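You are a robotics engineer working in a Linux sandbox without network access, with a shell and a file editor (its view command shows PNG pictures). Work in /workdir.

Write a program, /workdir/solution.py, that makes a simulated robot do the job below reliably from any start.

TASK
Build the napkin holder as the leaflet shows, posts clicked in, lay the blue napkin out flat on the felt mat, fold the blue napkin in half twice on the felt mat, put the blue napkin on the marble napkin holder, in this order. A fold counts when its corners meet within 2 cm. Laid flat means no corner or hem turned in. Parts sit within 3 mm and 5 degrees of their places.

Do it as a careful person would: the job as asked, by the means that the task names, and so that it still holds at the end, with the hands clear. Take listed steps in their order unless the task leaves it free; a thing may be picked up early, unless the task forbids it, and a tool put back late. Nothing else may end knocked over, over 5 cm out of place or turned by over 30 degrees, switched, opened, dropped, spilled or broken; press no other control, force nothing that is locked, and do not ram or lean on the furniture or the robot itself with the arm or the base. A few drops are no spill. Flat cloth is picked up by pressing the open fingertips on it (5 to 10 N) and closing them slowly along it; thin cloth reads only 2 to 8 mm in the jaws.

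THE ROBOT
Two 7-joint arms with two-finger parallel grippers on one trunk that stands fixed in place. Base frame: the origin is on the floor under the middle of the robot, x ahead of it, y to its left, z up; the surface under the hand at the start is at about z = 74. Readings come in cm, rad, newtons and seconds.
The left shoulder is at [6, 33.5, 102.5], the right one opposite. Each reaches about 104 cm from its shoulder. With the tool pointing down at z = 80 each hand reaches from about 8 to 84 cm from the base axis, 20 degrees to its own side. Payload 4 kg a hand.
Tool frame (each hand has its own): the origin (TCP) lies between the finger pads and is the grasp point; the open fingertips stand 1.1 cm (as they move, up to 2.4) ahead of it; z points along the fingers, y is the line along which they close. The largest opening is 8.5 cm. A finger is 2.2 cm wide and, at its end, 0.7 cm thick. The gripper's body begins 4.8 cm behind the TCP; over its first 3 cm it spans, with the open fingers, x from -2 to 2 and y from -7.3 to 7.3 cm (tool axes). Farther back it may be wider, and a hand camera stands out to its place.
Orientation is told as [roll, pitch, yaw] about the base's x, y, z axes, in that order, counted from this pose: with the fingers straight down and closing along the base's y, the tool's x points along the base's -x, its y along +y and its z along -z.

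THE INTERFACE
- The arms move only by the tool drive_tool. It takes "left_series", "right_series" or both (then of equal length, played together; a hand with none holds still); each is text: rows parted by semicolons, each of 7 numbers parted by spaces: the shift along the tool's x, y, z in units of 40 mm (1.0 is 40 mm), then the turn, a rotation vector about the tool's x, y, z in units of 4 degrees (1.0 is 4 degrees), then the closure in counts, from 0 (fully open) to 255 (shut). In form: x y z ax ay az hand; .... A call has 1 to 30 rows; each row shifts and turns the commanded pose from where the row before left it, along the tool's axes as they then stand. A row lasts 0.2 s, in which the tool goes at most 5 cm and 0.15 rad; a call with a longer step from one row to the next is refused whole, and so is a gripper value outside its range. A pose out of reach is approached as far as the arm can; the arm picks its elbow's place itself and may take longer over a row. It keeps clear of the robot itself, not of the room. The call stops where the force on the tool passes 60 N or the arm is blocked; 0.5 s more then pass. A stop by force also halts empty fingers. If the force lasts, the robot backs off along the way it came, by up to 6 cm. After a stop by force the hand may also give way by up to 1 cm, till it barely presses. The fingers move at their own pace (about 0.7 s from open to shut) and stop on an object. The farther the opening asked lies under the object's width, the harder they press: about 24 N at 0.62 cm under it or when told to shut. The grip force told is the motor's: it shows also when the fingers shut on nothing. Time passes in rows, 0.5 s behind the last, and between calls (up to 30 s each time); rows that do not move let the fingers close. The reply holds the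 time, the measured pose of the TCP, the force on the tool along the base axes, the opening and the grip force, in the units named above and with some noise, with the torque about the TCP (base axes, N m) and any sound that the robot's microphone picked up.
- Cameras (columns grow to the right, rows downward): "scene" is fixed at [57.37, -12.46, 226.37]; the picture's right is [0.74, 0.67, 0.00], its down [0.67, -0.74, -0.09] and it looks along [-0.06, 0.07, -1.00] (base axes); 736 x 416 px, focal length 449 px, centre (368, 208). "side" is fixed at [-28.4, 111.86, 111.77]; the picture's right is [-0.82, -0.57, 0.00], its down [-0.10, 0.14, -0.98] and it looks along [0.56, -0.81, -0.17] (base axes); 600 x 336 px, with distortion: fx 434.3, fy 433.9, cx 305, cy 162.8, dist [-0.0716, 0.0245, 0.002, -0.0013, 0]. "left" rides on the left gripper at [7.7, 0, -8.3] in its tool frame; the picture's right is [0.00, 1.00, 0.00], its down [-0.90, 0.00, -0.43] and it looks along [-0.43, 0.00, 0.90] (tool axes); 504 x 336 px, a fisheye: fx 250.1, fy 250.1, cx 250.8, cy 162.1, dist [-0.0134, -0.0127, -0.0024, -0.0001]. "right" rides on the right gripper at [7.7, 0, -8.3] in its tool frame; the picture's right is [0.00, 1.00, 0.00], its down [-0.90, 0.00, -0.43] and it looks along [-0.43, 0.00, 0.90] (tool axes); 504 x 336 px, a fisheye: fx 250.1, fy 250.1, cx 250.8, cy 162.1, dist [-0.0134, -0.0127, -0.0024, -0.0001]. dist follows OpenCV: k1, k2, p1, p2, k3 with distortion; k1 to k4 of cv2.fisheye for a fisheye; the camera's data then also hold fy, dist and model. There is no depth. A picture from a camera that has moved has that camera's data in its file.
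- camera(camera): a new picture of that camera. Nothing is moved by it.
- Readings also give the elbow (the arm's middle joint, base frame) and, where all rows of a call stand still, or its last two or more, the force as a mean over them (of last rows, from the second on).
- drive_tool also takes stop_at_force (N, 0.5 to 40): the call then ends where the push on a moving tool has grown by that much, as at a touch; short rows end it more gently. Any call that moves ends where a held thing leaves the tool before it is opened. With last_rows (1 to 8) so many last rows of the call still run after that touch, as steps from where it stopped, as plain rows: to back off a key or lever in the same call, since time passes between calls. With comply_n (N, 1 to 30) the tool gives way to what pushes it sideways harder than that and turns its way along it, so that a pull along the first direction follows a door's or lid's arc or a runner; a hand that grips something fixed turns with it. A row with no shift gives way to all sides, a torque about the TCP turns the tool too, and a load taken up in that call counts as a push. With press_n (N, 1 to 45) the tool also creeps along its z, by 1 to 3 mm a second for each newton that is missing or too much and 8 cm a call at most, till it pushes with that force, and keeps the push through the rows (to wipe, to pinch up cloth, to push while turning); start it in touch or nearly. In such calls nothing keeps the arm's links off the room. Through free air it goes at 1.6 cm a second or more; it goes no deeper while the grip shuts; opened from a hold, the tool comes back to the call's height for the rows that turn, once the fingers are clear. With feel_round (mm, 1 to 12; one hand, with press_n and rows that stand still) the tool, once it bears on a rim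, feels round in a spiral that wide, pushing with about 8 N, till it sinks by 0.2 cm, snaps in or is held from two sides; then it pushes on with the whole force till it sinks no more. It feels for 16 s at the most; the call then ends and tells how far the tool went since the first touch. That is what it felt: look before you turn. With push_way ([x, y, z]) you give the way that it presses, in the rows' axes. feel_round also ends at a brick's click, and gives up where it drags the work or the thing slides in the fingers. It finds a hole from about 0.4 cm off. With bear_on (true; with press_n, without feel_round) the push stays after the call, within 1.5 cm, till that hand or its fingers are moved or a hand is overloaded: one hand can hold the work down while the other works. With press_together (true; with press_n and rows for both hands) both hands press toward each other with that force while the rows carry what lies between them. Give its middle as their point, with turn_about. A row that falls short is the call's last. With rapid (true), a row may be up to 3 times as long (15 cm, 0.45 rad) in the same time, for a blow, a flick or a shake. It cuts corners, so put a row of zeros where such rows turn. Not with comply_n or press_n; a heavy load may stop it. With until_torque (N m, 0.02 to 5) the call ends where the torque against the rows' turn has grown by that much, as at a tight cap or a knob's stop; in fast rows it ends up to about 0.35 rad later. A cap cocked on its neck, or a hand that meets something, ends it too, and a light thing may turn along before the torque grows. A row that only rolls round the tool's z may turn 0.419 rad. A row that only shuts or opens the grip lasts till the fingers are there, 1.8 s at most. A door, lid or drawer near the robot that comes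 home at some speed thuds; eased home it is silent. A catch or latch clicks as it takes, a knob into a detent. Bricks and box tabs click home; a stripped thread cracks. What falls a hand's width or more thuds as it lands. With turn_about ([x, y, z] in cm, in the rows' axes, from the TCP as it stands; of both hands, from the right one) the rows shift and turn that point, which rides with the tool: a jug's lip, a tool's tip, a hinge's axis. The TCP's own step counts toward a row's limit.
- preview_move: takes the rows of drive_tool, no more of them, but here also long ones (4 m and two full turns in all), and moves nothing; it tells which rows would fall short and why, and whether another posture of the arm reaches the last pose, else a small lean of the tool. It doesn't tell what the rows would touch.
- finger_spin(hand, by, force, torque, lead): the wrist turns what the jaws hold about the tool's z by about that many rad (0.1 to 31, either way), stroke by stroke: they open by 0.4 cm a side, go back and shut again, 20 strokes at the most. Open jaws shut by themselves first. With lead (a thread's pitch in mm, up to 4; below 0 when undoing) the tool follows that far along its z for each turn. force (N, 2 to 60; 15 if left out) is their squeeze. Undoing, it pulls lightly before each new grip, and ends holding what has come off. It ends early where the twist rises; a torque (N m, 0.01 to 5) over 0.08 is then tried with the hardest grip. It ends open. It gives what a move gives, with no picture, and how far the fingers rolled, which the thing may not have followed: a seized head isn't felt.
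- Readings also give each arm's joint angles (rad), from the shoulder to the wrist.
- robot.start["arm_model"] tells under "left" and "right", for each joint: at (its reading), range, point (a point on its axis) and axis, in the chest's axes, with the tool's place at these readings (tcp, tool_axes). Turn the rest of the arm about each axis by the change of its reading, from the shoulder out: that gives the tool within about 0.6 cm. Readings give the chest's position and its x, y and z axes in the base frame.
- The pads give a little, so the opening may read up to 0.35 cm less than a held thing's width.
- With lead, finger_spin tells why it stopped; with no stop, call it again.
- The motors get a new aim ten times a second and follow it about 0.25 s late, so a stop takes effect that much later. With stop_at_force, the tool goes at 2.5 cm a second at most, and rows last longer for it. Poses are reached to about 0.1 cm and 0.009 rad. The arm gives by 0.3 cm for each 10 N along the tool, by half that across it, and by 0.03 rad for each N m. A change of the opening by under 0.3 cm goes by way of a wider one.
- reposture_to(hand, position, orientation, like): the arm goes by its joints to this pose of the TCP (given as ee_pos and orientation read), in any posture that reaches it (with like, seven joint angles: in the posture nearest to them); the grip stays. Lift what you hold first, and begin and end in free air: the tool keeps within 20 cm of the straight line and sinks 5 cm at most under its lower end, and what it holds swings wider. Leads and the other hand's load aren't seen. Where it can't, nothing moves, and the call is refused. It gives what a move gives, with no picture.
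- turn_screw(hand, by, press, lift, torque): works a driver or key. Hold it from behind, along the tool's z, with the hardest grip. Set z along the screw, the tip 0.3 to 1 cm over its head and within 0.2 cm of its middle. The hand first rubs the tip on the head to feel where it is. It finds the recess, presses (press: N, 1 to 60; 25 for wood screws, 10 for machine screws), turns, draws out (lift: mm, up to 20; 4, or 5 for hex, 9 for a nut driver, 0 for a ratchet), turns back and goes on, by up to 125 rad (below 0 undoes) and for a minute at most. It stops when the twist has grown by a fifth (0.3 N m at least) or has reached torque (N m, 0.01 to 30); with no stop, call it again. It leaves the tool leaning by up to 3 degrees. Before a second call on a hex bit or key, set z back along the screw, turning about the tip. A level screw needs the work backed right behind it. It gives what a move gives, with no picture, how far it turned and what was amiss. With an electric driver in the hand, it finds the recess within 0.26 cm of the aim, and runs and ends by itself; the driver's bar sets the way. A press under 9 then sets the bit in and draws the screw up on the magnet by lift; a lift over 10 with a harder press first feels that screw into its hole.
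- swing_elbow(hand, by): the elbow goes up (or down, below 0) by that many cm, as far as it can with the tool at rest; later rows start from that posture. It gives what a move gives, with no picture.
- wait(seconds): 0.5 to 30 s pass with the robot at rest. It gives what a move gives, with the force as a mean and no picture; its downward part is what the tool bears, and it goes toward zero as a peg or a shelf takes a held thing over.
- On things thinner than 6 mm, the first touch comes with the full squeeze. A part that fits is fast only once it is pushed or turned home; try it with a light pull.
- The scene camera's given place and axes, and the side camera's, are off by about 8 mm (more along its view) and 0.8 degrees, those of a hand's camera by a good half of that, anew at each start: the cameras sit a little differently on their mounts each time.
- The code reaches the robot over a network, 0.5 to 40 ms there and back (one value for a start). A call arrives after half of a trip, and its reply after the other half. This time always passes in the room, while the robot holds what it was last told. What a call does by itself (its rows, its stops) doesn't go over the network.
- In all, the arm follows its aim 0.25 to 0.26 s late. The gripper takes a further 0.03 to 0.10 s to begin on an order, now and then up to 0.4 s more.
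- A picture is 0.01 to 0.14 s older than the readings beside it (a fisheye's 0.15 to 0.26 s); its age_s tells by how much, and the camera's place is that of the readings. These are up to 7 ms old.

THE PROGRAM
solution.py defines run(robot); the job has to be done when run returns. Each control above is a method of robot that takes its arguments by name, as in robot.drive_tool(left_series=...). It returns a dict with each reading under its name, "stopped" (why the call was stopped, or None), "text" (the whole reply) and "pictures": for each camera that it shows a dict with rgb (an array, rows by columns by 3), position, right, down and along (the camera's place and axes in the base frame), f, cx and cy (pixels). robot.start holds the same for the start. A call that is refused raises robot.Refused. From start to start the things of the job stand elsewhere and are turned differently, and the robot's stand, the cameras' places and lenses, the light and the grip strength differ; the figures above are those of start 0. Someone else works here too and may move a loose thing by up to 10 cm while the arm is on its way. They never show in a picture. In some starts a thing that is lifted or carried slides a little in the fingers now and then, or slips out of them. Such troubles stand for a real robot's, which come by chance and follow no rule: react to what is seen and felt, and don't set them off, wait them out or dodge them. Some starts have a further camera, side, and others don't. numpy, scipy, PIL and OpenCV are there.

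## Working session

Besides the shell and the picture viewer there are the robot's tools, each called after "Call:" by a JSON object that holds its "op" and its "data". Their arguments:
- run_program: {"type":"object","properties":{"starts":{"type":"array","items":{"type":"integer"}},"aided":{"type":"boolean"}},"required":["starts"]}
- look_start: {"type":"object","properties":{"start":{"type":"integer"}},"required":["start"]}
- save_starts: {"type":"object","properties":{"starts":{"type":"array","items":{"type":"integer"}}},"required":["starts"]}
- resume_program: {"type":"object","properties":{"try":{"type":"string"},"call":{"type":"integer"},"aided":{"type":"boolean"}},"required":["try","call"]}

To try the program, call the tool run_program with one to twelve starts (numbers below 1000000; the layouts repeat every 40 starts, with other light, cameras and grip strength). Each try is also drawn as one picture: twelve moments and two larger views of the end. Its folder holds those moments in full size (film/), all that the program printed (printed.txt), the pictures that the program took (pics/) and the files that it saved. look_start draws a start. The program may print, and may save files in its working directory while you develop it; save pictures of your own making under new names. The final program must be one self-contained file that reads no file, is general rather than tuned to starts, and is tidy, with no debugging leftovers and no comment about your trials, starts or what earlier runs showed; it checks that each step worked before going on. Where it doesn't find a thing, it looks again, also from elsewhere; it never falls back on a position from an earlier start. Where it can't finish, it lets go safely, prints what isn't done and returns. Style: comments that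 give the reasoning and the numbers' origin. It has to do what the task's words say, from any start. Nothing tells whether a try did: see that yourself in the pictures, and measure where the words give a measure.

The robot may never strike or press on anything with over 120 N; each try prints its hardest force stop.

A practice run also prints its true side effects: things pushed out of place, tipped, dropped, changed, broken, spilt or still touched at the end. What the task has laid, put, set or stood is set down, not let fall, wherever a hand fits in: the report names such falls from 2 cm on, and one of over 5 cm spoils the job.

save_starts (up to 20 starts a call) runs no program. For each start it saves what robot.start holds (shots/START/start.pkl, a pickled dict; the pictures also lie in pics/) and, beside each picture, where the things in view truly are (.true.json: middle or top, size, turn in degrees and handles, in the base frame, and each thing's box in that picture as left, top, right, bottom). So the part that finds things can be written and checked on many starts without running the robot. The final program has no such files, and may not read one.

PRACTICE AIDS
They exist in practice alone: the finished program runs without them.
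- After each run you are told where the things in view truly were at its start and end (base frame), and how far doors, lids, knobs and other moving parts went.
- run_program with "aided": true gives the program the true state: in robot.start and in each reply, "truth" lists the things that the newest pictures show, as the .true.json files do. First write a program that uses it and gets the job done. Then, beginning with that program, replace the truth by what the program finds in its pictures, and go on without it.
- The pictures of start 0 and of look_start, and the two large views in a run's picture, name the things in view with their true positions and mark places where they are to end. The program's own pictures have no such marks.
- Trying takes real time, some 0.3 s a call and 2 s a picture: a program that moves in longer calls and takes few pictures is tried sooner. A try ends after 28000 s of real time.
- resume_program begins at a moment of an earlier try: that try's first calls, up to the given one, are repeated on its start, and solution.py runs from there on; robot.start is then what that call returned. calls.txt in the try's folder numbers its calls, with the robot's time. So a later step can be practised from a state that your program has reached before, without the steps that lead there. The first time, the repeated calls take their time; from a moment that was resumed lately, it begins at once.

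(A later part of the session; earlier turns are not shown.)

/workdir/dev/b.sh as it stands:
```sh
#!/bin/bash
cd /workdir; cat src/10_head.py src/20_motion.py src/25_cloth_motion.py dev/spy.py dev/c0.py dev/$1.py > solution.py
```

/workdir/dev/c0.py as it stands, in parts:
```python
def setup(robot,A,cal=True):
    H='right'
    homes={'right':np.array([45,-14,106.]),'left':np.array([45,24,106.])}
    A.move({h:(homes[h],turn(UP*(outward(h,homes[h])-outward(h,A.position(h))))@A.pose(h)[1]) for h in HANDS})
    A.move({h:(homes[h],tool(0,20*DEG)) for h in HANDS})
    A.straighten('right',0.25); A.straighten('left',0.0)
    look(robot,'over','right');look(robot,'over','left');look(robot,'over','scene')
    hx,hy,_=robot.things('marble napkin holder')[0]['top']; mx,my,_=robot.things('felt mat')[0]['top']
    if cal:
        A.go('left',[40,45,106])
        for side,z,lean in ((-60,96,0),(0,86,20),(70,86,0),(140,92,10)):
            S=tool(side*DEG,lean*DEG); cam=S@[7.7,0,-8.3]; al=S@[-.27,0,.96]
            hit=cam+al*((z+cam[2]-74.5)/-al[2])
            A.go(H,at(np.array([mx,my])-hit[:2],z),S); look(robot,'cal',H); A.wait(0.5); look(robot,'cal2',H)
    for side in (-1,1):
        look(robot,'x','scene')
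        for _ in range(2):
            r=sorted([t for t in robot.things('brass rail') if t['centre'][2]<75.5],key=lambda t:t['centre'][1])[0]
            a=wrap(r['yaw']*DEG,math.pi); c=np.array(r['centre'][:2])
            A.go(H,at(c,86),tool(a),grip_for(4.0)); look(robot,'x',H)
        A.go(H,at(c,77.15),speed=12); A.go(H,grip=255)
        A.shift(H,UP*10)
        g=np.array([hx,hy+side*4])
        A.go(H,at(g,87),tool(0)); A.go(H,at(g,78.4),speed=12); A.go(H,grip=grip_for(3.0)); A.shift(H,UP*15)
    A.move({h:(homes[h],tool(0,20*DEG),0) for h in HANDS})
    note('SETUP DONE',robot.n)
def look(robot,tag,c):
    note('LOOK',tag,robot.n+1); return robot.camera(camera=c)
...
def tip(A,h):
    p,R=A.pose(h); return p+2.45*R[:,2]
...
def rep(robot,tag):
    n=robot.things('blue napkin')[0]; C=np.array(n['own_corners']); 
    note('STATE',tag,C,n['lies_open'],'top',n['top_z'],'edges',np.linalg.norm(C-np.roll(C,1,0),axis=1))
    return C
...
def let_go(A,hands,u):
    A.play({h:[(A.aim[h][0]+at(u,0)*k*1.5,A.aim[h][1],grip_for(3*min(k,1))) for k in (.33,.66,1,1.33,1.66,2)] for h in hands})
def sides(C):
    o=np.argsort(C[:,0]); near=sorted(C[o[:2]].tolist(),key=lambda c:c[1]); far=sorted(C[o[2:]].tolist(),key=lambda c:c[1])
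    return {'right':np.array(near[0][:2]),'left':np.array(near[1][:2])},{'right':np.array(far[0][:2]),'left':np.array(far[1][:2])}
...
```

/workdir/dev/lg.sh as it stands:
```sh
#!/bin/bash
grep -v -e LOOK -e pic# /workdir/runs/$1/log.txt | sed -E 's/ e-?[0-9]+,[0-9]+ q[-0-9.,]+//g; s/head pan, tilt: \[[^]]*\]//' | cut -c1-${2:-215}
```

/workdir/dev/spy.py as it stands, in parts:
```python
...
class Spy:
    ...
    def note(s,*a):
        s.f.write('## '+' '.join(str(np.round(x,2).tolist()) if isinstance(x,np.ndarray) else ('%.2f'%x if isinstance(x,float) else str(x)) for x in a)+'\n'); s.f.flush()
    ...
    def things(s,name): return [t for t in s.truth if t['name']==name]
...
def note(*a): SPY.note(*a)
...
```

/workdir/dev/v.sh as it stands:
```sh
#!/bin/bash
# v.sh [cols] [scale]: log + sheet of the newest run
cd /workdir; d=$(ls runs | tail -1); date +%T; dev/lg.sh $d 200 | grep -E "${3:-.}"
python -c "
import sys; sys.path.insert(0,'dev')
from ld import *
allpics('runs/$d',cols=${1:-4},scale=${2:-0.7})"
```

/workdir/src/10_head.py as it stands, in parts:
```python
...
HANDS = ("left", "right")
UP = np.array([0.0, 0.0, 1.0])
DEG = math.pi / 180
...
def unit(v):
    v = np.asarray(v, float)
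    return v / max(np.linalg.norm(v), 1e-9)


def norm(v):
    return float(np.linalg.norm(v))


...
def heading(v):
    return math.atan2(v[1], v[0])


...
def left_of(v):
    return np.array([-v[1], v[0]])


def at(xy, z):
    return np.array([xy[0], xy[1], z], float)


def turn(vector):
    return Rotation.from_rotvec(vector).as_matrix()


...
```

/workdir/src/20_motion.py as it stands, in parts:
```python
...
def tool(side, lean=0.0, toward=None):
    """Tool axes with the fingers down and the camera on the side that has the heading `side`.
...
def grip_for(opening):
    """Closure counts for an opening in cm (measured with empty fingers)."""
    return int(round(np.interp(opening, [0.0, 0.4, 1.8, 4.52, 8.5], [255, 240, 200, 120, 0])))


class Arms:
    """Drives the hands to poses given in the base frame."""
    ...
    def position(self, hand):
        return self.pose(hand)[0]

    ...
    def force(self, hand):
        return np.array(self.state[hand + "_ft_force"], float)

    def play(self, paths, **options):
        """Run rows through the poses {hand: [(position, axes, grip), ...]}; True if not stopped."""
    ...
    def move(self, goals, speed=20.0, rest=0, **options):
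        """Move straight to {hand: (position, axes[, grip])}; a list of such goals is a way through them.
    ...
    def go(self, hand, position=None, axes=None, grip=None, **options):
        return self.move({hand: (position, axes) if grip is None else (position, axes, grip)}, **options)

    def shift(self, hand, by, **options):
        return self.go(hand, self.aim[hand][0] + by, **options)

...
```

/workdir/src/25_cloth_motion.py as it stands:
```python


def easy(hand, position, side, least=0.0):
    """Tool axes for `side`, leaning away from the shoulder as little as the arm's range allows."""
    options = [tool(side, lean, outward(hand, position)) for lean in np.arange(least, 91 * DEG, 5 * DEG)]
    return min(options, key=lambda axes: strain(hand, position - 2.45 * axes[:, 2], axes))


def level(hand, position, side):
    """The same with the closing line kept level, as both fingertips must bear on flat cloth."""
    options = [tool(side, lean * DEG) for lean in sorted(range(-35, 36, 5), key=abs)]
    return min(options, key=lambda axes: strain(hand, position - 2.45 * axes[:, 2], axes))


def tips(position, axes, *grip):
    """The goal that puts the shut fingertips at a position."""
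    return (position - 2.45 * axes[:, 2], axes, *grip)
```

View /workdir/tmp/a.png

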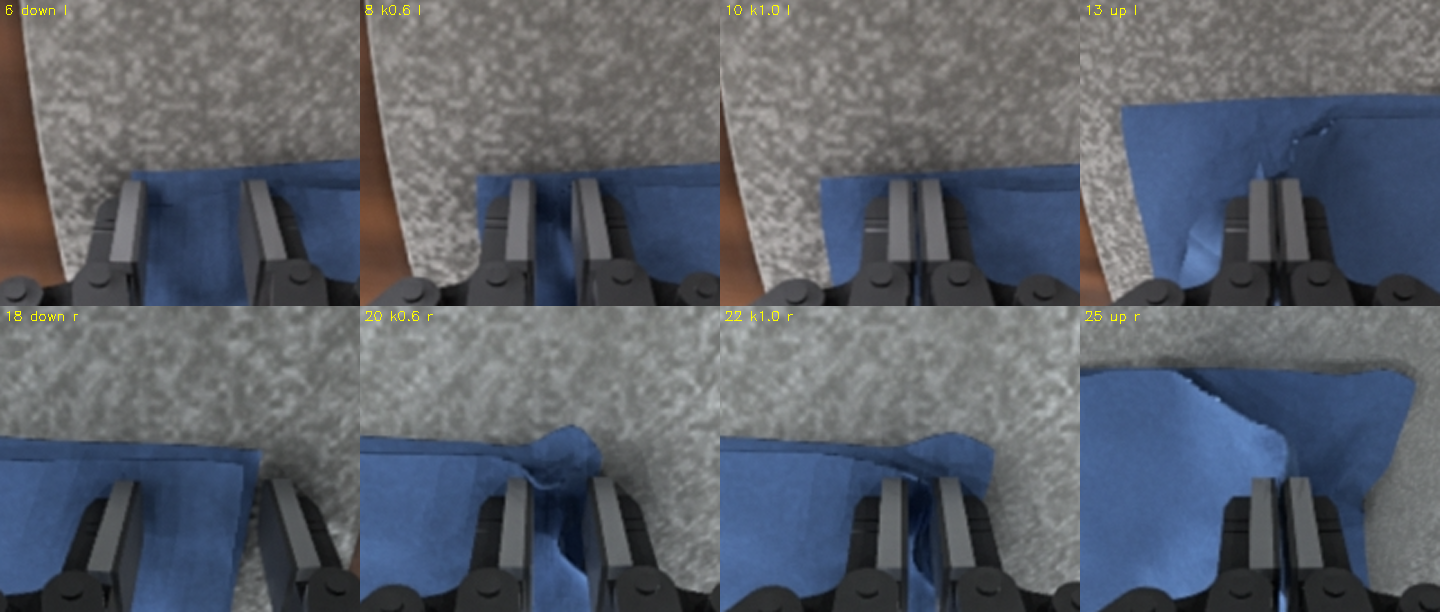

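```bash
cd /workdir; cat >> dev/c0.py <<'EOF'
def tuck(A,spots,force=8,op=3.6):
    """friction pinch; spots {hand:(xy,axes)}"""
    A.move({h:tips(at(p,80),ax,grip_for(op)) for h,(p,ax) in spots.items()})
    A.move({h:tips(at(p,75.5),ax) for h,(p,ax) in spots.items()},speed=10)
    for h,(p,ax) in spots.items(): A.go(h,*tips(at(p,73.5),ax),speed=3,stop_at_force=3)
    ks=np.r_[0,0,0,np.linspace(0,1,9)[1:],1]
    A.play({h:[(*A.aim[h],grip_for(op*(1-k))) for k in ks] for h in spots},press_n=force)
    A.move({h:(A.position(h)+UP*0.25,None) for h in spots},rest=2)
def tilt(axes,toward,angle):
    return turn(-at(left_of(toward),0)*angle)@axes
EOF
cat > dev/c20.py <<'EOF'
def main(robot):
    A=Arms(robot); L,R='left','right'; D=DEG
    look(robot,'x','scene'); mx,my,_=robot.things('felt mat')[0]['top']
    sg={L:1,R:-1}
    C=rep(robot,'flat'); near,far=sides(C)
    P={h:(near[h]+far[h])/2-np.array([0,sg[h]*1.3]) for h in HANDS}
    ax={L:tool(90*D),R:tool(90*D)}
    A.move({h:(at(P[h],95),ax[h]) for h in HANDS})
    tuck(A,{h:(P[h],ax[h]) for h in HANDS})
    for h in HANDS: look(robot,'pinched',h)
    rep(robot,'pinched')
    d=norm(tip(A,L)-tip(A,R))
    def two(x,z): return {h:tips(at((x,my+sg[h]*d/2),74.5+z),ax[h]) for h in HANDS}
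    xe=61.5
    A.move([two(mx,10),two(mx,20),two(xe-22,20)],speed=12,rest=4)
    for h in HANDS: look(robot,'high',h)
    rep(robot,'high')
    A.move([two(xe-20,16),two(xe-14,9),two(xe-6,3.5),two(xe,0.7)],speed=10,rest=2)
    for h in HANDS: look(robot,'down',h)
    rep(robot,'down')
    let_go(A,[L],np.array([1.,0]))
    A.shift(L,UP*6,rest=2); look(robot,'up',L)
    A.go(L,[mx-24,my,97],tool(0,20*D),rest=2); look(robot,'f1',L)
    rep(robot,'f1'); note('F1 AT',robot.n)
EOF
dev/b.sh c20
```

```text
(no output)
```

Call:
{"op": "resume_program", "data": {"try": "020_start1", "call": 189, "aided": true}}

```text
start 1: the program ran to its end; ended at 303 s after 21 calls; force stops 0; side effects: nh napkin is still touched; picture: runs/033_start1/film.png
truly, at the start (base frame, cm): brass rail middle [63.0, -22.7, 75.0], turned -171.0 degrees; brass rail middle [56.7, -2.1, 75.0], turned -150.0 degrees; brass post middle [78.1, -34.2, 78.3], turned 89.0 degrees; brass post middle [78.0, -39.7, 78.3], turned 89.0 degrees; brass post middle [77.9, -45.2, 78.3], turned 89.0 degrees; brass post middle [77.9, -50.7, 78.3], turned 89.0 degrees; blue napkin middle [71.1, 32.0, 75.9], its own corners [[64.8, 30.7, 74.3], [72.5, 20.6, 74.2], [68.6, 38.1, 77.1], [67.8, 43.5, 74.1]], 19% lying open; felt mat top [62.8, -3.0, 74.5], turned -90.0 degrees; marble napkin holder top [58.5, -40.0, 75.5], turned -90.0 degrees; napkin holder middle [58.5, -40.0, 75.4], turned -90.0 degrees; post block middle [78.0, -42.4, 74.8], turned -1.0 degrees; napkin holder leaflet middle [92.9, -33.1, 87.3], turned -93.0 degrees
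truly, at the end (base frame, cm): brass rail middle [58.4, -44.1, 76.1], turned 180.0 degrees; brass rail middle [58.4, -35.9, 76.1], turned -180.0 degrees; brass post middle [78.1, -34.2, 78.3], turned 89.0 degrees; brass post middle [78.0, -39.7, 78.3], turned 89.0 degrees; brass post middle [77.9, -45.2, 78.3], turned 89.0 degrees; brass post middle [77.9, -50.7, 78.3], turned 89.0 degrees; blue napkin middle [53.1, -2.7, 74.7], its own corners [[44.9, 15.3, 74.9], [44.8, -21.1, 74.9], [44.7, -21.2, 74.6], [44.7, 15.5, 74.6]], 49% lying open; felt mat top [62.8, -3.0, 74.5], turned -90.0 degrees; marble napkin holder top [58.5, -40.0, 75.5], turned -90.0 degrees; napkin holder middle [58.5, -40.0, 75.4], turned -90.0 degrees; post block middle [78.0, -42.4, 74.8], turned -1.0 degrees; napkin holder leaflet middle [92.9, -33.1, 87.3], turned -93.0 degrees
```

```bash
cd /workdir; dev/v.sh 4 0.75 'STATE|drive|Trace|Error|AT'
```

```text
00:21:46
## STATE flat [[44.7, 15.2, 74.8], [44.4, -20.8, 75.0], [80.7, -21.2, 75.2], [80.8, 15.3, 74.7]] 0.97 top 76.00 edges [36.1, 36.0, 36.3, 36.5]
2 275.7 (3) drive  | L [62.68, 13.99, 94.93] [0.1, -0.3, -89.8] F[-0.3, -0.6, 1.2] o8.49/0 | R [62.67, -19.71, 95.05] [0.0, 0.1, -89.8] F[-1.2, -0.2, -0.5] o0.00/24 
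3 277.0 (4) drive  | L [62.61, 14.02, 82.19] [0.0, -0.2, -89.8] F[-0.2, -0.3, 0.7] o3.56/0 | R [62.53, -19.61, 82.37] [0.0, 0.1, -90.1] F[-0.2, 0.0, 0.8] o3.63/0 
4 278.1 (5) drive  | L [62.71, 14.04, 78.01] [0.2, 0.1, -90.2] F[0.7, 0.2, 0.0] o3.56/0 | R [62.38, -19.72, 77.89] [0.0, 0.1, -90.2] F[-0.2, 0.3, 0.6] o3.63/0 
5 279.5 (7) drive {'stop_at_force': 3} | L [62.78, 13.9, 76.92] [0.1, 0.1, -90.1] F[0.5, -0.4, 1.6] o3.56/1 stopped in row 4 (left hand): FORCE
6 280.8 (10) drive {'stop_at_force': 3} | R [62.42, -19.71, 76.94] [0.0, 0.1, -90.2] F[-0.5, 0.5, 0.4] o3.63/1 stopped in row 4 (right hand): FORCE
7 285.9 (23) drive {'press_n': 8} | L [62.8, 13.86, 77.04] [0.3, 0.0, -90.2] F[-2.3, 0.4, 7.3] o0.22/30 | R [62.48, -19.65, 77.03] [0.2, -0.1, -90.0] F[-1.1, -0.2, 7.1] o0.21/30 
8 287.1 (26) drive  | L [62.8, 13.85, 77.05] [0.2, 0.1, -90.2] F[-0.1, 0.1, 2.2] o0.22/30 | R [62.32, -19.7, 77.04] [0.1, -0.1, -90.0] F[0.3, 0.9, 2.0] o0.21/30 
## STATE pinched [[46.3, 15.4, 74.8], [46.1, -21.1, 74.8], [79.0, -21.4, 74.9], [79.3, 15.3, 74.7]] 0.92 top 76.30 edges [33.0, 36.5, 32.9, 36.7]
11 292.4 (44) drive  | L [39.52, 13.68, 96.69] [-0.2, 0.2, -89.7] F[-0.7, -0.1, -0.7] o0.22/30 | R [39.48, -20.09, 96.65] [-0.1, 0.2, -90.0] F[0.2, -0.2, -0.7] o0.21/30 
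## STATE high [[37.0, 14.8, 78.0], [37.8, -21.2, 77.7], [41.0, -20.6, 77.6], [38.6, 15.2, 77.5]] 0.09 top 95.70 edges [1.72, 36.01, 3.26, 35.88]
14 296.8 (62) drive  | L [61.36, 13.83, 77.48] [-0.2, 0.2, -89.7] F[-0.5, 0.3, 1.0] o0.22/30 | R [61.35, -19.62, 77.56] [0.0, -0.2, -90.0] F[0.0, 0.1, 0.4] o0.21/30 
## STATE down [[44.9, 15.3, 74.9], [44.8, -21.1, 74.9], [44.7, -21.2, 74.6], [44.7, 15.5, 74.6]] 0.49 top 76.60 edges [0.41, 36.4, 0.33, 36.7]
17 298.6 (71) drive  | L [64.54, 13.79, 77.39] [-0.3, 0.2, -89.7] F[0.3, 0.6, 0.4] o3.06/0 
18 300.1 (76) drive  | L [64.54, 13.88, 83.42] [-0.2, 0.1, -89.7] F[-0.2, 0.4, 0.6] o3.06/0 
20 303.4 (88) drive  | L [38.76, -3.19, 96.72] [-0.2, 19.7, 180.0] F[-0.4, 1.2, 0.6] o3.06/0 
## STATE f1 [[44.9, 15.3, 74.9], [44.8, -21.1, 74.9], [44.7, -21.2, 74.6], [44.7, 15.5, 74.6]] 0.49 top 76.60 edges [0.41, 36.4, 0.33, 36.7]
## F1 AT 21
```

View /workdir/tmp/a.png

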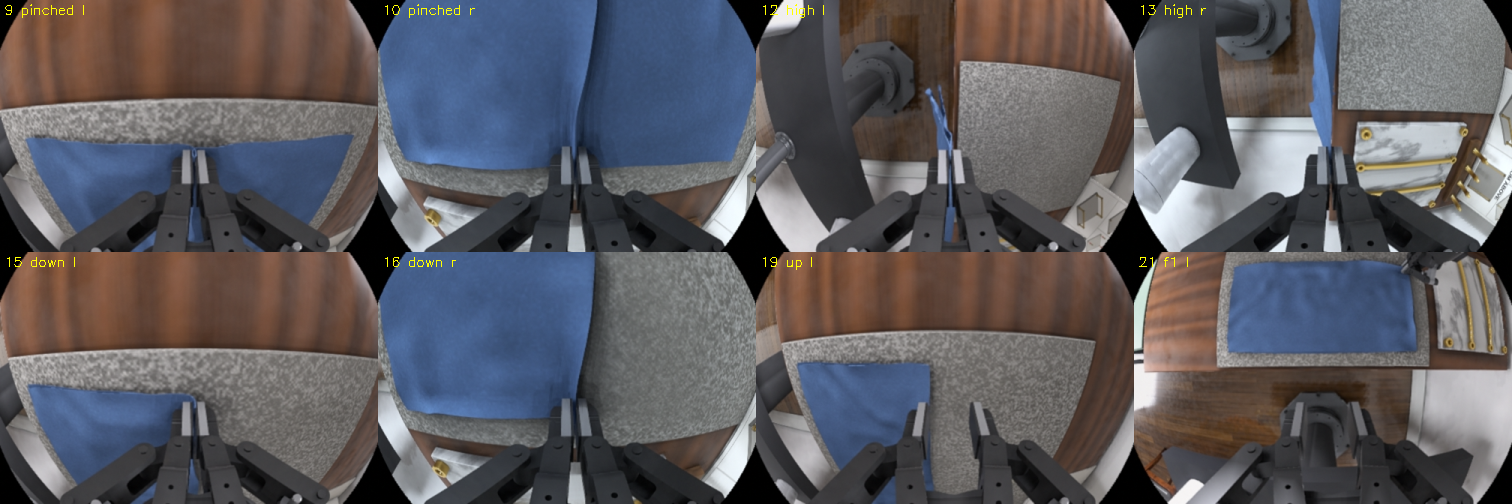

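```bash
cd /workdir; cat > dev/c21.py <<'EOF'
def main(robot):
    A=Arms(robot); L,R='left','right'; D=DEG
    A.grip[R]=255
    look(robot,'x','scene'); mx,my,_=robot.things('felt mat')[0]['top']
    C=rep(robot,'begin')
    o=np.argsort(C[:,1]); a=C[o[:2],:2].mean(0); b=C[o[2:],:2].mean(0)
    u=unit(b-a); w=-left_of(u); sd=heading(w); u3=at(u,0); w3=at(w,0)
    p=tip(A,R); V=A.aim[R][1]
    V2=tilt(V,w,-15*D)
    A.go(R,*tips(p+UP*0.6,V2),speed=8)
    op=4.0; deep=2.8
    LL=tilt(tool(sd,20*D),u,-3*D)
    c=a+w*1.6+u*(deep-op/2)
    A.go(L,*tips(at(c,82),LL,grip_for(op))); A.go(L,*tips(at(c,75.8),LL),speed=10)
    A.go(L,*tips(at(c,73.8),LL),speed=3,stop_at_force=2)
    A.go(L,rest=3,press_n=5,bear_on=True); look(robot,'down',L); look(robot,'down',R); rep(robot,'down')
    pin=at(a+w*1.6+u*deep,74.6); r=norm(pin-p)
    for s,z in ((-1,4),(1,6),(3,7),(5,7)):
        q=pin+u3*s+UP*z+w3*math.sqrt(r*r-s*s-z*z)
        A.go(R,*tips(q,V2),speed=8,rest=2); look(robot,'s%d'%s,L); look(robot,'s%d'%s,R); rep(robot,'s%d'%s); note('AT',robot.n,A.force(L))
    q=A.position(L)
    A.aim[L]=(q,A.aim[L][1])
    A.play({L:[(q+u3*k*op/2+UP*0.25*min(1,2*k),LL,grip_for(op*(1-k))) for k in np.r_[np.linspace(0,1,8)[1:],1,1]]})
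    look(robot,'shut',L); look(robot,'shut',R); rep(robot,'shut')
    A.move({L:tips(pin+u3*5+UP*7,tool(sd,20*D)),R:tips(pin+u3*5+UP*7+w3*(r-0.5),V2)},speed=8,rest=2)
    look(robot,'up',L); look(robot,'up',R); rep(robot,'up')
EOF
dev/b.sh c21
```

```text
(no output)
```

Call:
{"op": "resume_program", "data": {"try": "033_start1", "call": 210, "aided": true}}

```text
start 1: the program ran to its end; ended at 320 s after 26 calls; force stops 0; side effects: nh napkin is still touched; picture: runs/034_start1/film.png
truly, at the start (base frame, cm): brass rail middle [63.0, -22.7, 75.0], turned -171.0 degrees; brass rail middle [56.7, -2.1, 75.0], turned -150.0 degrees; brass post middle [78.1, -34.2, 78.3], turned 89.0 degrees; brass post middle [78.0, -39.7, 78.3], turned 89.0 degrees; brass post middle [77.9, -45.2, 78.3], turned 89.0 degrees; brass post middle [77.9, -50.7, 78.3], turned 89.0 degrees; blue napkin middle [71.1, 32.0, 75.9], its own corners [[64.8, 30.7, 74.3], [72.5, 20.6, 74.2], [68.6, 38.1, 77.1], [67.8, 43.5, 74.1]], 19% lying open; felt mat top [62.8, -3.0, 74.5], turned -90.0 degrees; marble napkin holder top [58.5, -40.0, 75.5], turned -90.0 degrees; napkin holder middle [58.5, -40.0, 75.4], turned -90.0 degrees; post block middle [78.0, -42.4, 74.8], turned -1.0 degrees; napkin holder leaflet middle [92.9, -33.1, 87.3], turned -93.0 degrees
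truly, at the end (base frame, cm): brass rail middle [58.4, -44.1, 76.1], turned 180.0 degrees; brass rail middle [58.4, -35.9, 76.1], turned -180.0 degrees; brass post middle [78.1, -34.2, 78.3], turned 89.0 degrees; brass post middle [78.0, -39.7, 78.3], turned 89.0 degrees; brass post middle [77.9, -45.2, 78.3], turned 89.0 degrees; brass post middle [77.9, -50.7, 78.3], turned 89.0 degrees; blue napkin middle [53.0, -1.7, 76.1], its own corners [[44.3, 14.6, 74.9], [45.1, -13.4, 83.3], [44.5, -13.4, 81.0], [44.5, 15.3, 74.6]], 41% lying open; felt mat top [62.8, -3.0, 74.5], turned -90.0 degrees; marble napkin holder top [58.5, -40.0, 75.5], turned -90.0 degrees; napkin holder middle [58.5, -40.0, 75.4], turned -90.0 degrees; post block middle [78.0, -42.4, 74.8], turned -1.0 degrees; napkin holder leaflet middle [92.9, -33.1, 87.3], turned -93.0 degrees
```

```bash
cd /workdir; dev/v.sh 4 0.75 'STATE|drive|Trace|Error|AT'
```

```text
00:26:09
## STATE begin [[44.9, 15.3, 74.9], [44.8, -21.1, 74.9], [44.7, -21.2, 74.6], [44.7, 15.5, 74.6]] 0.49 top 76.60 edges [0.41, 36.4, 0.33, 36.7]
2 304.5 (5) drive  | R [62.06, -19.62, 78.1] [-14.8, 0.1, -90.1] F[-0.3, -0.1, -1.3] o0.22/30 
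3 306.3 (12) drive  | L [45.6, -20.22, 84.18] [2.8, 20.0, -178.9] F[-0.2, 0.0, 0.0] o4.05/0 
4 307.6 (16) drive  | L [45.63, -20.14, 78.05] [3.0, 20.1, -178.9] F[-0.3, -0.4, 0.1] o4.05/0 
5 308.8 (20) drive {'stop_at_force': 2} | L [45.69, -20.16, 77.22] [2.9, 20.1, -178.9] F[0.4, 0.6, 2.0] o4.09/0 stopped in row 4 (left hand): FORCE
6 310.1 (24) drive {'press_n': 5, 'bear_on': True} | L [45.78, -20.22, 77.2] [2.9, 20.1, -178.9] F[-0.7, 1.1, 4.8] o4.09/2 
## STATE down [[44.9, 15.2, 75.0], [45.2, -21.0, 75.9], [44.9, -21.3, 74.6], [44.7, 15.5, 74.6]] 0.49 top 77.20 edges [0.54, 36.21, 1.37, 36.8]
9 311.5 (31) drive  | R [61.47, -19.19, 80.98] [-15.2, -0.2, -90.1] F[0.5, -0.6, 1.0] o0.22/30 
## STATE s-1 [[44.9, 15.2, 75.0], [45.2, -21.0, 76.0], [44.9, -21.3, 74.6], [44.7, 15.5, 74.6]] 0.49 top 80.00 edges [0.54, 36.22, 1.46, 36.8]
## AT 11 [-1.0, 1.8, 4.5]
12 312.9 (38) drive  | R [60.76, -17.21, 82.97] [-15.2, -0.2, -90.1] F[-0.4, 0.3, 0.4] o0.22/30 
## STATE s1 [[44.9, 15.2, 75.0], [45.2, -21.1, 75.5], [45.2, -21.2, 74.6], [44.7, 15.5, 74.6]] 0.47 top 82.00 edges [0.54, 36.3, 0.91, 36.7]
## AT 14 [-0.8, 1.8, 4.7]
15 314.3 (44) drive  | R [59.93, -15.28, 83.87] [-15.2, -0.2, -90.1] F[-0.4, -0.8, -1.7] o0.22/29 
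## STATE s3 [[44.9, 15.2, 75.0], [45.3, -21.0, 76.0], [45.2, -21.1, 75.1], [44.7, 15.5, 74.6]] 0.45 top 82.90 edges [0.54, 36.22, 0.91, 36.61]
## AT 17 [-1.0, 1.0, 4.5]
18 315.7 (52) drive  | R [59.4, -13.26, 83.97] [-15.3, -0.3, -90.0] F[-2.7, -1.6, -1.3] o0.22/30 
## STATE s5 [[44.9, 15.2, 75.0], [45.8, -20.9, 76.1], [45.5, -20.9, 75.3], [44.7, 15.5, 74.6]] 0.44 top 83.00 edges [0.54, 36.13, 0.85, 36.42]
## AT 20 [0.8, 0.7, 4.8]
21 318.1 (62) drive  | L [46.15, -18.17, 77.51] [3.8, 20.4, -178.9] F[2.4, 1.8, 6.1] o0.24/23 
## STATE shut [[44.3, 14.6, 74.9], [45.8, -18.2, 77.4], [45.1, -18.3, 75.1], [44.5, 15.3, 74.6]] 0.43 top 83.00 edges [0.79, 32.93, 2.41, 33.61]
24 320.3 (76) drive  | L [45.5, -13.37, 83.39] [0.4, 19.9, 179.7] F[0.2, 1.3, -0.3] o0.21/22 | R [61.55, -13.26, 83.96] [-15.2, -0.2, -90.1] F[-0.4, 0.5, 0.4] o0.22/29 
## STATE up [[44.3, 14.6, 74.9], [45.1, -13.4, 83.3], [44.5, -13.4, 81.0], [44.5, 15.3, 74.6]] 0.41 top 83.30 edges [0.79, 29.24, 2.38, 29.4]
```

View /workdir/tmp/a.png

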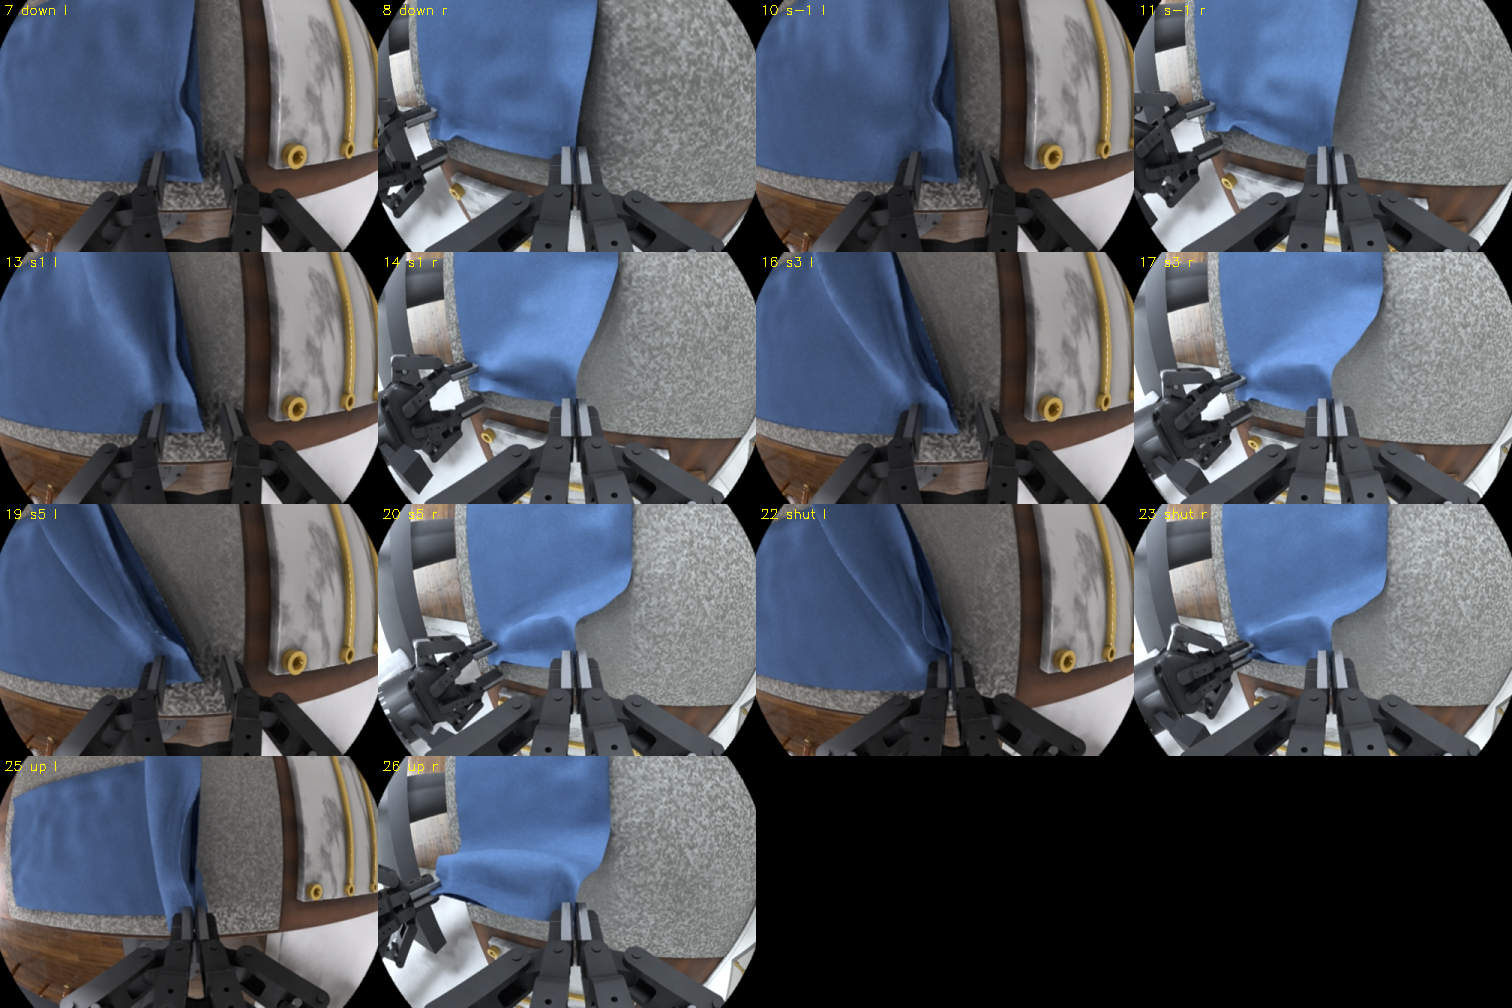

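```bash
cd /workdir; cat > dev/c22.py <<'EOF'
def main(robot):
    A=Arms(robot); L,R='left','right'; D=DEG
    A.grip[R]=255
    look(robot,'x','scene'); mx,my,_=robot.things('felt mat')[0]['top']
    C=rep(robot,'begin')
    o=np.argsort(C[:,1]); a=C[o[:2],:2].mean(0); b=C[o[2:],:2].mean(0)
    u=unit(b-a); w=-left_of(u); sd=heading(w); u3=at(u,0); w3=at(w,0)
    p=tip(A,R); V=A.aim[R][1]
    A.go(L,*tips(at(a+(-5,3),82),tool(sd,35*D),0))
    for s,z,dx in ((2,4,0),(4,6,0),(6,7.5,0),(8,9,0),(10,10,0),(12,10,0),(14,9,0)):
        A.go(R,*tips(p+u3*s+UP*z+w3*dx,tilt(tilt(V,u,-min(z*5,40)*D),w,-10*D)),speed=8,rest=2); look(robot,'s%d'%s,L); look(robot,'s%d'%s,R); rep(robot,'s%d'%s); note('AT',robot.n)
EOF
dev/b.sh c22
```

```text
(no output)
```

Call:
{"op": "resume_program", "data": {"try": "033_start1", "call": 210, "aided": true}}

```text
start 1: the program ran to its end; ended at 314 s after 23 calls; force stops 0; side effects: nh napkin is still touched; picture: runs/035_start1/film.png
truly, at the start (base frame, cm): brass rail middle [63.0, -22.7, 75.0], turned -171.0 degrees; brass rail middle [56.7, -2.1, 75.0], turned -150.0 degrees; brass post middle [78.1, -34.2, 78.3], turned 89.0 degrees; brass post middle [78.0, -39.7, 78.3], turned 89.0 degrees; brass post middle [77.9, -45.2, 78.3], turned 89.0 degrees; brass post middle [77.9, -50.7, 78.3], turned 89.0 degrees; blue napkin middle [71.1, 32.0, 75.9], its own corners [[64.8, 30.7, 74.3], [72.5, 20.6, 74.2], [68.6, 38.1, 77.1], [67.8, 43.5, 74.1]], 19% lying open; felt mat top [62.8, -3.0, 74.5], turned -90.0 degrees; marble napkin holder top [58.5, -40.0, 75.5], turned -90.0 degrees; napkin holder middle [58.5, -40.0, 75.4], turned -90.0 degrees; post block middle [78.0, -42.4, 74.8], turned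 -1.0 degrees; napkin holder leaflet middle [92.9, -33.1, 87.3], turned -93.0 degrees
truly, at the end (base frame, cm): brass rail middle [58.4, -44.1, 76.1], turned 180.0 degrees; brass rail middle [58.4, -35.9, 76.1], turned -180.0 degrees; brass post middle [78.1, -34.2, 78.3], turned 89.0 degrees; brass post middle [78.0, -39.7, 78.3], turned 89.0 degrees; brass post middle [77.9, -45.2, 78.3], turned 89.0 degrees; brass post middle [77.9, -50.7, 78.3], turned 89.0 degrees; blue napkin middle [53.5, -2.0, 75.3], its own corners [[44.9, 15.2, 75.0], [47.6, -20.8, 75.0], [47.6, -21.0, 74.6], [44.7, 15.5, 74.6]], 45% lying open; felt mat top [62.8, -3.0, 74.5], turned -90.0 degrees; marble napkin holder top [58.5, -40.0, 75.5], turned -90.0 degrees; napkin holder middle [58.5, -40.0, 75.4], turned -90.0 degrees; post block middle [78.0, -42.4, 74.8], turned -1.0 degrees; napkin holder leaflet middle [92.9, -33.1, 87.3], turned -93.0 degrees
```

```bash
cd /workdir; dev/v.sh 4 0.75 'STATE|drive|Trace|Error|AT'
```

```text
00:28:46
## STATE begin [[44.9, 15.3, 74.9], [44.8, -21.1, 74.9], [44.7, -21.2, 74.6], [44.7, 15.5, 74.6]] 0.49 top 76.60 edges [0.41, 36.4, 0.33, 36.7]
2 305.0 (8) drive  | L [38.68, -18.06, 84.29] [0.3, 35.0, -179.5] F[-0.2, 1.1, 0.3] o8.49/0 
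3 306.6 (17) drive  | R [61.79, -16.76, 81.33] [-10.5, -19.6, -86.3] F[-0.2, 0.3, -0.2] o0.20/30 
## STATE s2 [[44.9, 15.2, 75.0], [45.8, -21.1, 75.0], [45.7, -21.2, 74.6], [44.7, 15.5, 74.6]] 0.48 top 80.70 edges [0.54, 36.31, 0.42, 36.71]
## AT 5
6 309.1 (27) drive  | R [61.85, -14.31, 83.17] [-11.8, -29.5, -84.2] F[0.7, 0.1, -0.2] o0.20/29 
## STATE s4 [[44.9, 15.2, 75.0], [47.1, -21.0, 74.9], [47.0, -21.1, 74.6], [44.7, 15.5, 74.6]] 0.46 top 82.70 edges [0.54, 36.27, 0.33, 36.67]
## AT 8
9 310.7 (35) drive  | R [61.79, -13.25, 83.92] [-12.0, -33.2, -83.5] F[-0.7, 0.0, 1.0] o0.20/30 right hand out of reach, approached as far as the arm can: row 2 (row 2: the arm would meet the other ar
## STATE s6 [[44.9, 15.2, 75.0], [47.6, -20.8, 75.0], [47.6, -21.0, 74.6], [44.7, 15.5, 74.6]] 0.45 top 83.60 edges [0.54, 36.1, 0.45, 36.62]
## AT 11
12 311.5 (39) drive  | R [61.78, -13.25, 83.94] [-12.0, -33.2, -83.5] F[0.4, -0.1, -0.5] o0.20/30 right hand out of reach, approached as far as the arm can: row 1 (row 1: the arm would meet the other 
## STATE s8 [[44.9, 15.2, 75.0], [47.6, -20.8, 75.0], [47.6, -21.0, 74.6], [44.7, 15.5, 74.6]] 0.45 top 83.60 edges [0.54, 36.1, 0.45, 36.62]
## AT 14
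15 312.3 (44) drive  | R [61.78, -13.25, 83.93] [-12.0, -33.2, -83.5] F[1.0, 0.2, -0.5] o0.20/30 right hand out of reach, approached as far as the arm can: row 1 (row 1: the arm would meet the other a
## STATE s10 [[44.9, 15.2, 75.0], [47.6, -20.8, 75.0], [47.6, -21.0, 74.6], [44.7, 15.5, 74.6]] 0.45 top 83.60 edges [0.54, 36.1, 0.45, 36.62]
## AT 17
18 313.1 (49) drive  | R [61.78, -13.25, 83.93] [-12.0, -33.2, -83.5] F[-0.4, 0.2, 0.1] o0.20/30 right hand out of reach, approached as far as the arm can: row 1 (row 1: the arm would meet the other a
## STATE s12 [[44.9, 15.2, 75.0], [47.6, -20.8, 75.0], [47.6, -21.0, 74.6], [44.7, 15.5, 74.6]] 0.45 top 83.60 edges [0.54, 36.1, 0.45, 36.62]
## AT 20
21 313.9 (53) drive  | R [61.78, -13.25, 83.93] [-12.0, -33.2, -83.5] F[0.3, -0.8, -0.4] o0.20/30 right hand out of reach, approached as far as the arm can: row 1 (row 1: the arm would meet the other 
## STATE s14 [[44.9, 15.2, 75.0], [47.6, -20.8, 75.0], [47.6, -21.0, 74.6], [44.7, 15.5, 74.6]] 0.45 top 83.60 edges [0.54, 36.1, 0.45, 36.62]
## AT 23
```

View /workdir/tmp/a.png

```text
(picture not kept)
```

```bash
cd /workdir; cat > dev/c23.py <<'EOF'
def main(robot):
    A=Arms(robot); L,R='left','right'; D=DEG
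    A.grip[R]=255
    look(robot,'x','scene'); mx,my,_=robot.things('felt mat')[0]['top']
    C=rep(robot,'begin')
    o=np.argsort(C[:,1]); a=C[o[:2],:2].mean(0); b=C[o[2:],:2].mean(0)
    u=unit(b-a); w=-left_of(u); sd=heading(w); u3=at(u,0); w3=at(w,0)
    p=tip(A,R); V=A.aim[R][1]
    V2=tilt(V,w,-10*D)
    A.go(R,*tips(p+UP*0.6,V2),speed=8)
    op=4.0; deep=2.6
    L0=tool(sd,20*D); LL=tilt(L0,u,-3*D)
    c=a+w*1.6+u*(deep-op/2)
    A.go(L,*tips(at(c,82),LL,grip_for(op))); A.go(L,*tips(at(c,75.8),LL),speed=10)
    A.go(L,*tips(at(c,73.8),LL),speed=3,stop_at_force=2)
    A.go(L,rest=3,press_n=5,bear_on=True)
    pin=at(a+w*1.6+u*deep,74.6); r=norm(pin-p)
    def arc(s,z): return pin+u3*s+UP*z+w3*math.sqrt(r*r-s*s-z*z)
    def half(k): return tilt(tool(sd+(90-180*k)*D),w,-10*D*(1-k))
    A.move([{R:tips(arc(s,z),half(k))} for s,z,k in ((-1,4,0),(2,7,.2),(5,8,.4))],speed=8,rest=2)
    look(robot,'s',L); look(robot,'s',R); rep(robot,'s'); note(A.force(L),A.force(R))
    A.go(R,*tips(arc(8,7),half(.5)),speed=8,rest=2)
    look(robot,'s',L); look(robot,'s',R); rep(robot,'s'); note(A.force(L),A.force(R))
    q=A.position(L)
    A.aim[L]=(q,A.aim[L][1])
    A.play({L:[(q+u3*k*op/2+UP*0.25*min(1,2*k),LL,grip_for(op*(1-k))) for k in np.r_[np.linspace(0,1,8)[1:],1,1]]})
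    look(robot,'shut',L); look(robot,'shut',R); rep(robot,'shut')
    P={L:pin[:2],R:p[:2]}; span=(b-a)@u
    Q={h:P[h]+u*(span-2*((P[h]-a)@u)) for h in HANDS}
    W=[{L:tips(at(P[L]+(Q[L]-P[L])*k,74.6+z),L0),R:tips(at(P[R]+(Q[R]-P[R])*k,74.6+z*1.05),half(t))} for k,z,t in ((.25,8,.5),(.5,10,.65),(.75,5,.9),(.92,1.7,1),(1,.9,1))]
    A.move(W[:2],speed=10,rest=2)
    for h in HANDS: look(robot,'mid2',h)
    rep(robot,'mid')
    A.move(W[2:],speed=10,rest=2)
    for h in HANDS: look(robot,'down2',h)
    rep(robot,'down2'); note('DOWN AT',robot.n)
    A.play({L:[(A.aim[L][0]+u3*k*1.5,A.aim[L][1],grip_for(3*min(k,1))) for k in (.33,.66,1,1.33,1.66,2,2.4,2.8)]})
    let_go(A,[R],w)
    A.move({h:(A.aim[h][0]+UP*6,None) for h in HANDS},rest=2)
    for h in HANDS: look(robot,'up2',h)
    A.go(L,[35,40,100],tool(0))
    A.go(R,[mx-20,my+7,90],tool(0,20*D),0,rest=2); look(robot,'f2',R)
    C=rep(robot,'f2'); note('F2 AT',robot.n)
EOF
dev/b.sh c23
```

```text
(no output)
```

Call:
{"op": "resume_program", "data": {"try": "033_start1", "call": 210, "aided": true}}

```text
start 1: the program ran to its end; ended at 339 s after 29 calls; force stops 0; side effects: none; picture: runs/036_start1/film.png
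truly, at the start (base frame, cm): brass rail middle [63.0, -22.7, 75.0], turned -171.0 degrees; brass rail middle [56.7, -2.1, 75.0], turned -150.0 degrees; brass post middle [78.1, -34.2, 78.3], turned 89.0 degrees; brass post middle [78.0, -39.7, 78.3], turned 89.0 degrees; brass post middle [77.9, -45.2, 78.3], turned 89.0 degrees; brass post middle [77.9, -50.7, 78.3], turned 89.0 degrees; blue napkin middle [71.1, 32.0, 75.9], its own corners [[64.8, 30.7, 74.3], [72.5, 20.6, 74.2], [68.6, 38.1, 77.1], [67.8, 43.5, 74.1]], 19% lying open; felt mat top [62.8, -3.0, 74.5], turned -90.0 degrees; marble napkin holder top [58.5, -40.0, 75.5], turned -90.0 degrees; napkin holder middle [58.5, -40.0, 75.4], turned -90.0 degrees; post block middle [78.0, -42.4, 74.8], turned -1.0 degrees; napkin holder leaflet middle [92.9, -33.1, 87.3], turned -93.0 degrees
truly, at the end (base frame, cm): brass rail middle [58.4, -44.1, 76.1], turned 180.0 degrees; brass rail middle [58.4, -35.9, 76.1], turned -180.0 degrees; brass post middle [78.1, -34.2, 78.3], turned 89.0 degrees; brass post middle [78.0, -39.7, 78.3], turned 89.0 degrees; brass post middle [77.9, -45.2, 78.3], turned 89.0 degrees; brass post middle [77.9, -50.7, 78.3], turned 89.0 degrees; blue napkin middle [53.6, 6.6, 74.8], its own corners [[44.3, 15.4, 74.7], [45.9, 15.8, 75.0], [45.5, 14.9, 74.9], [44.4, 14.9, 74.6]], 26% lying open; felt mat top [62.8, -3.0, 74.5], turned -90.0 degrees; marble napkin holder top [58.5, -40.0, 75.5], turned -90.0 degrees
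```

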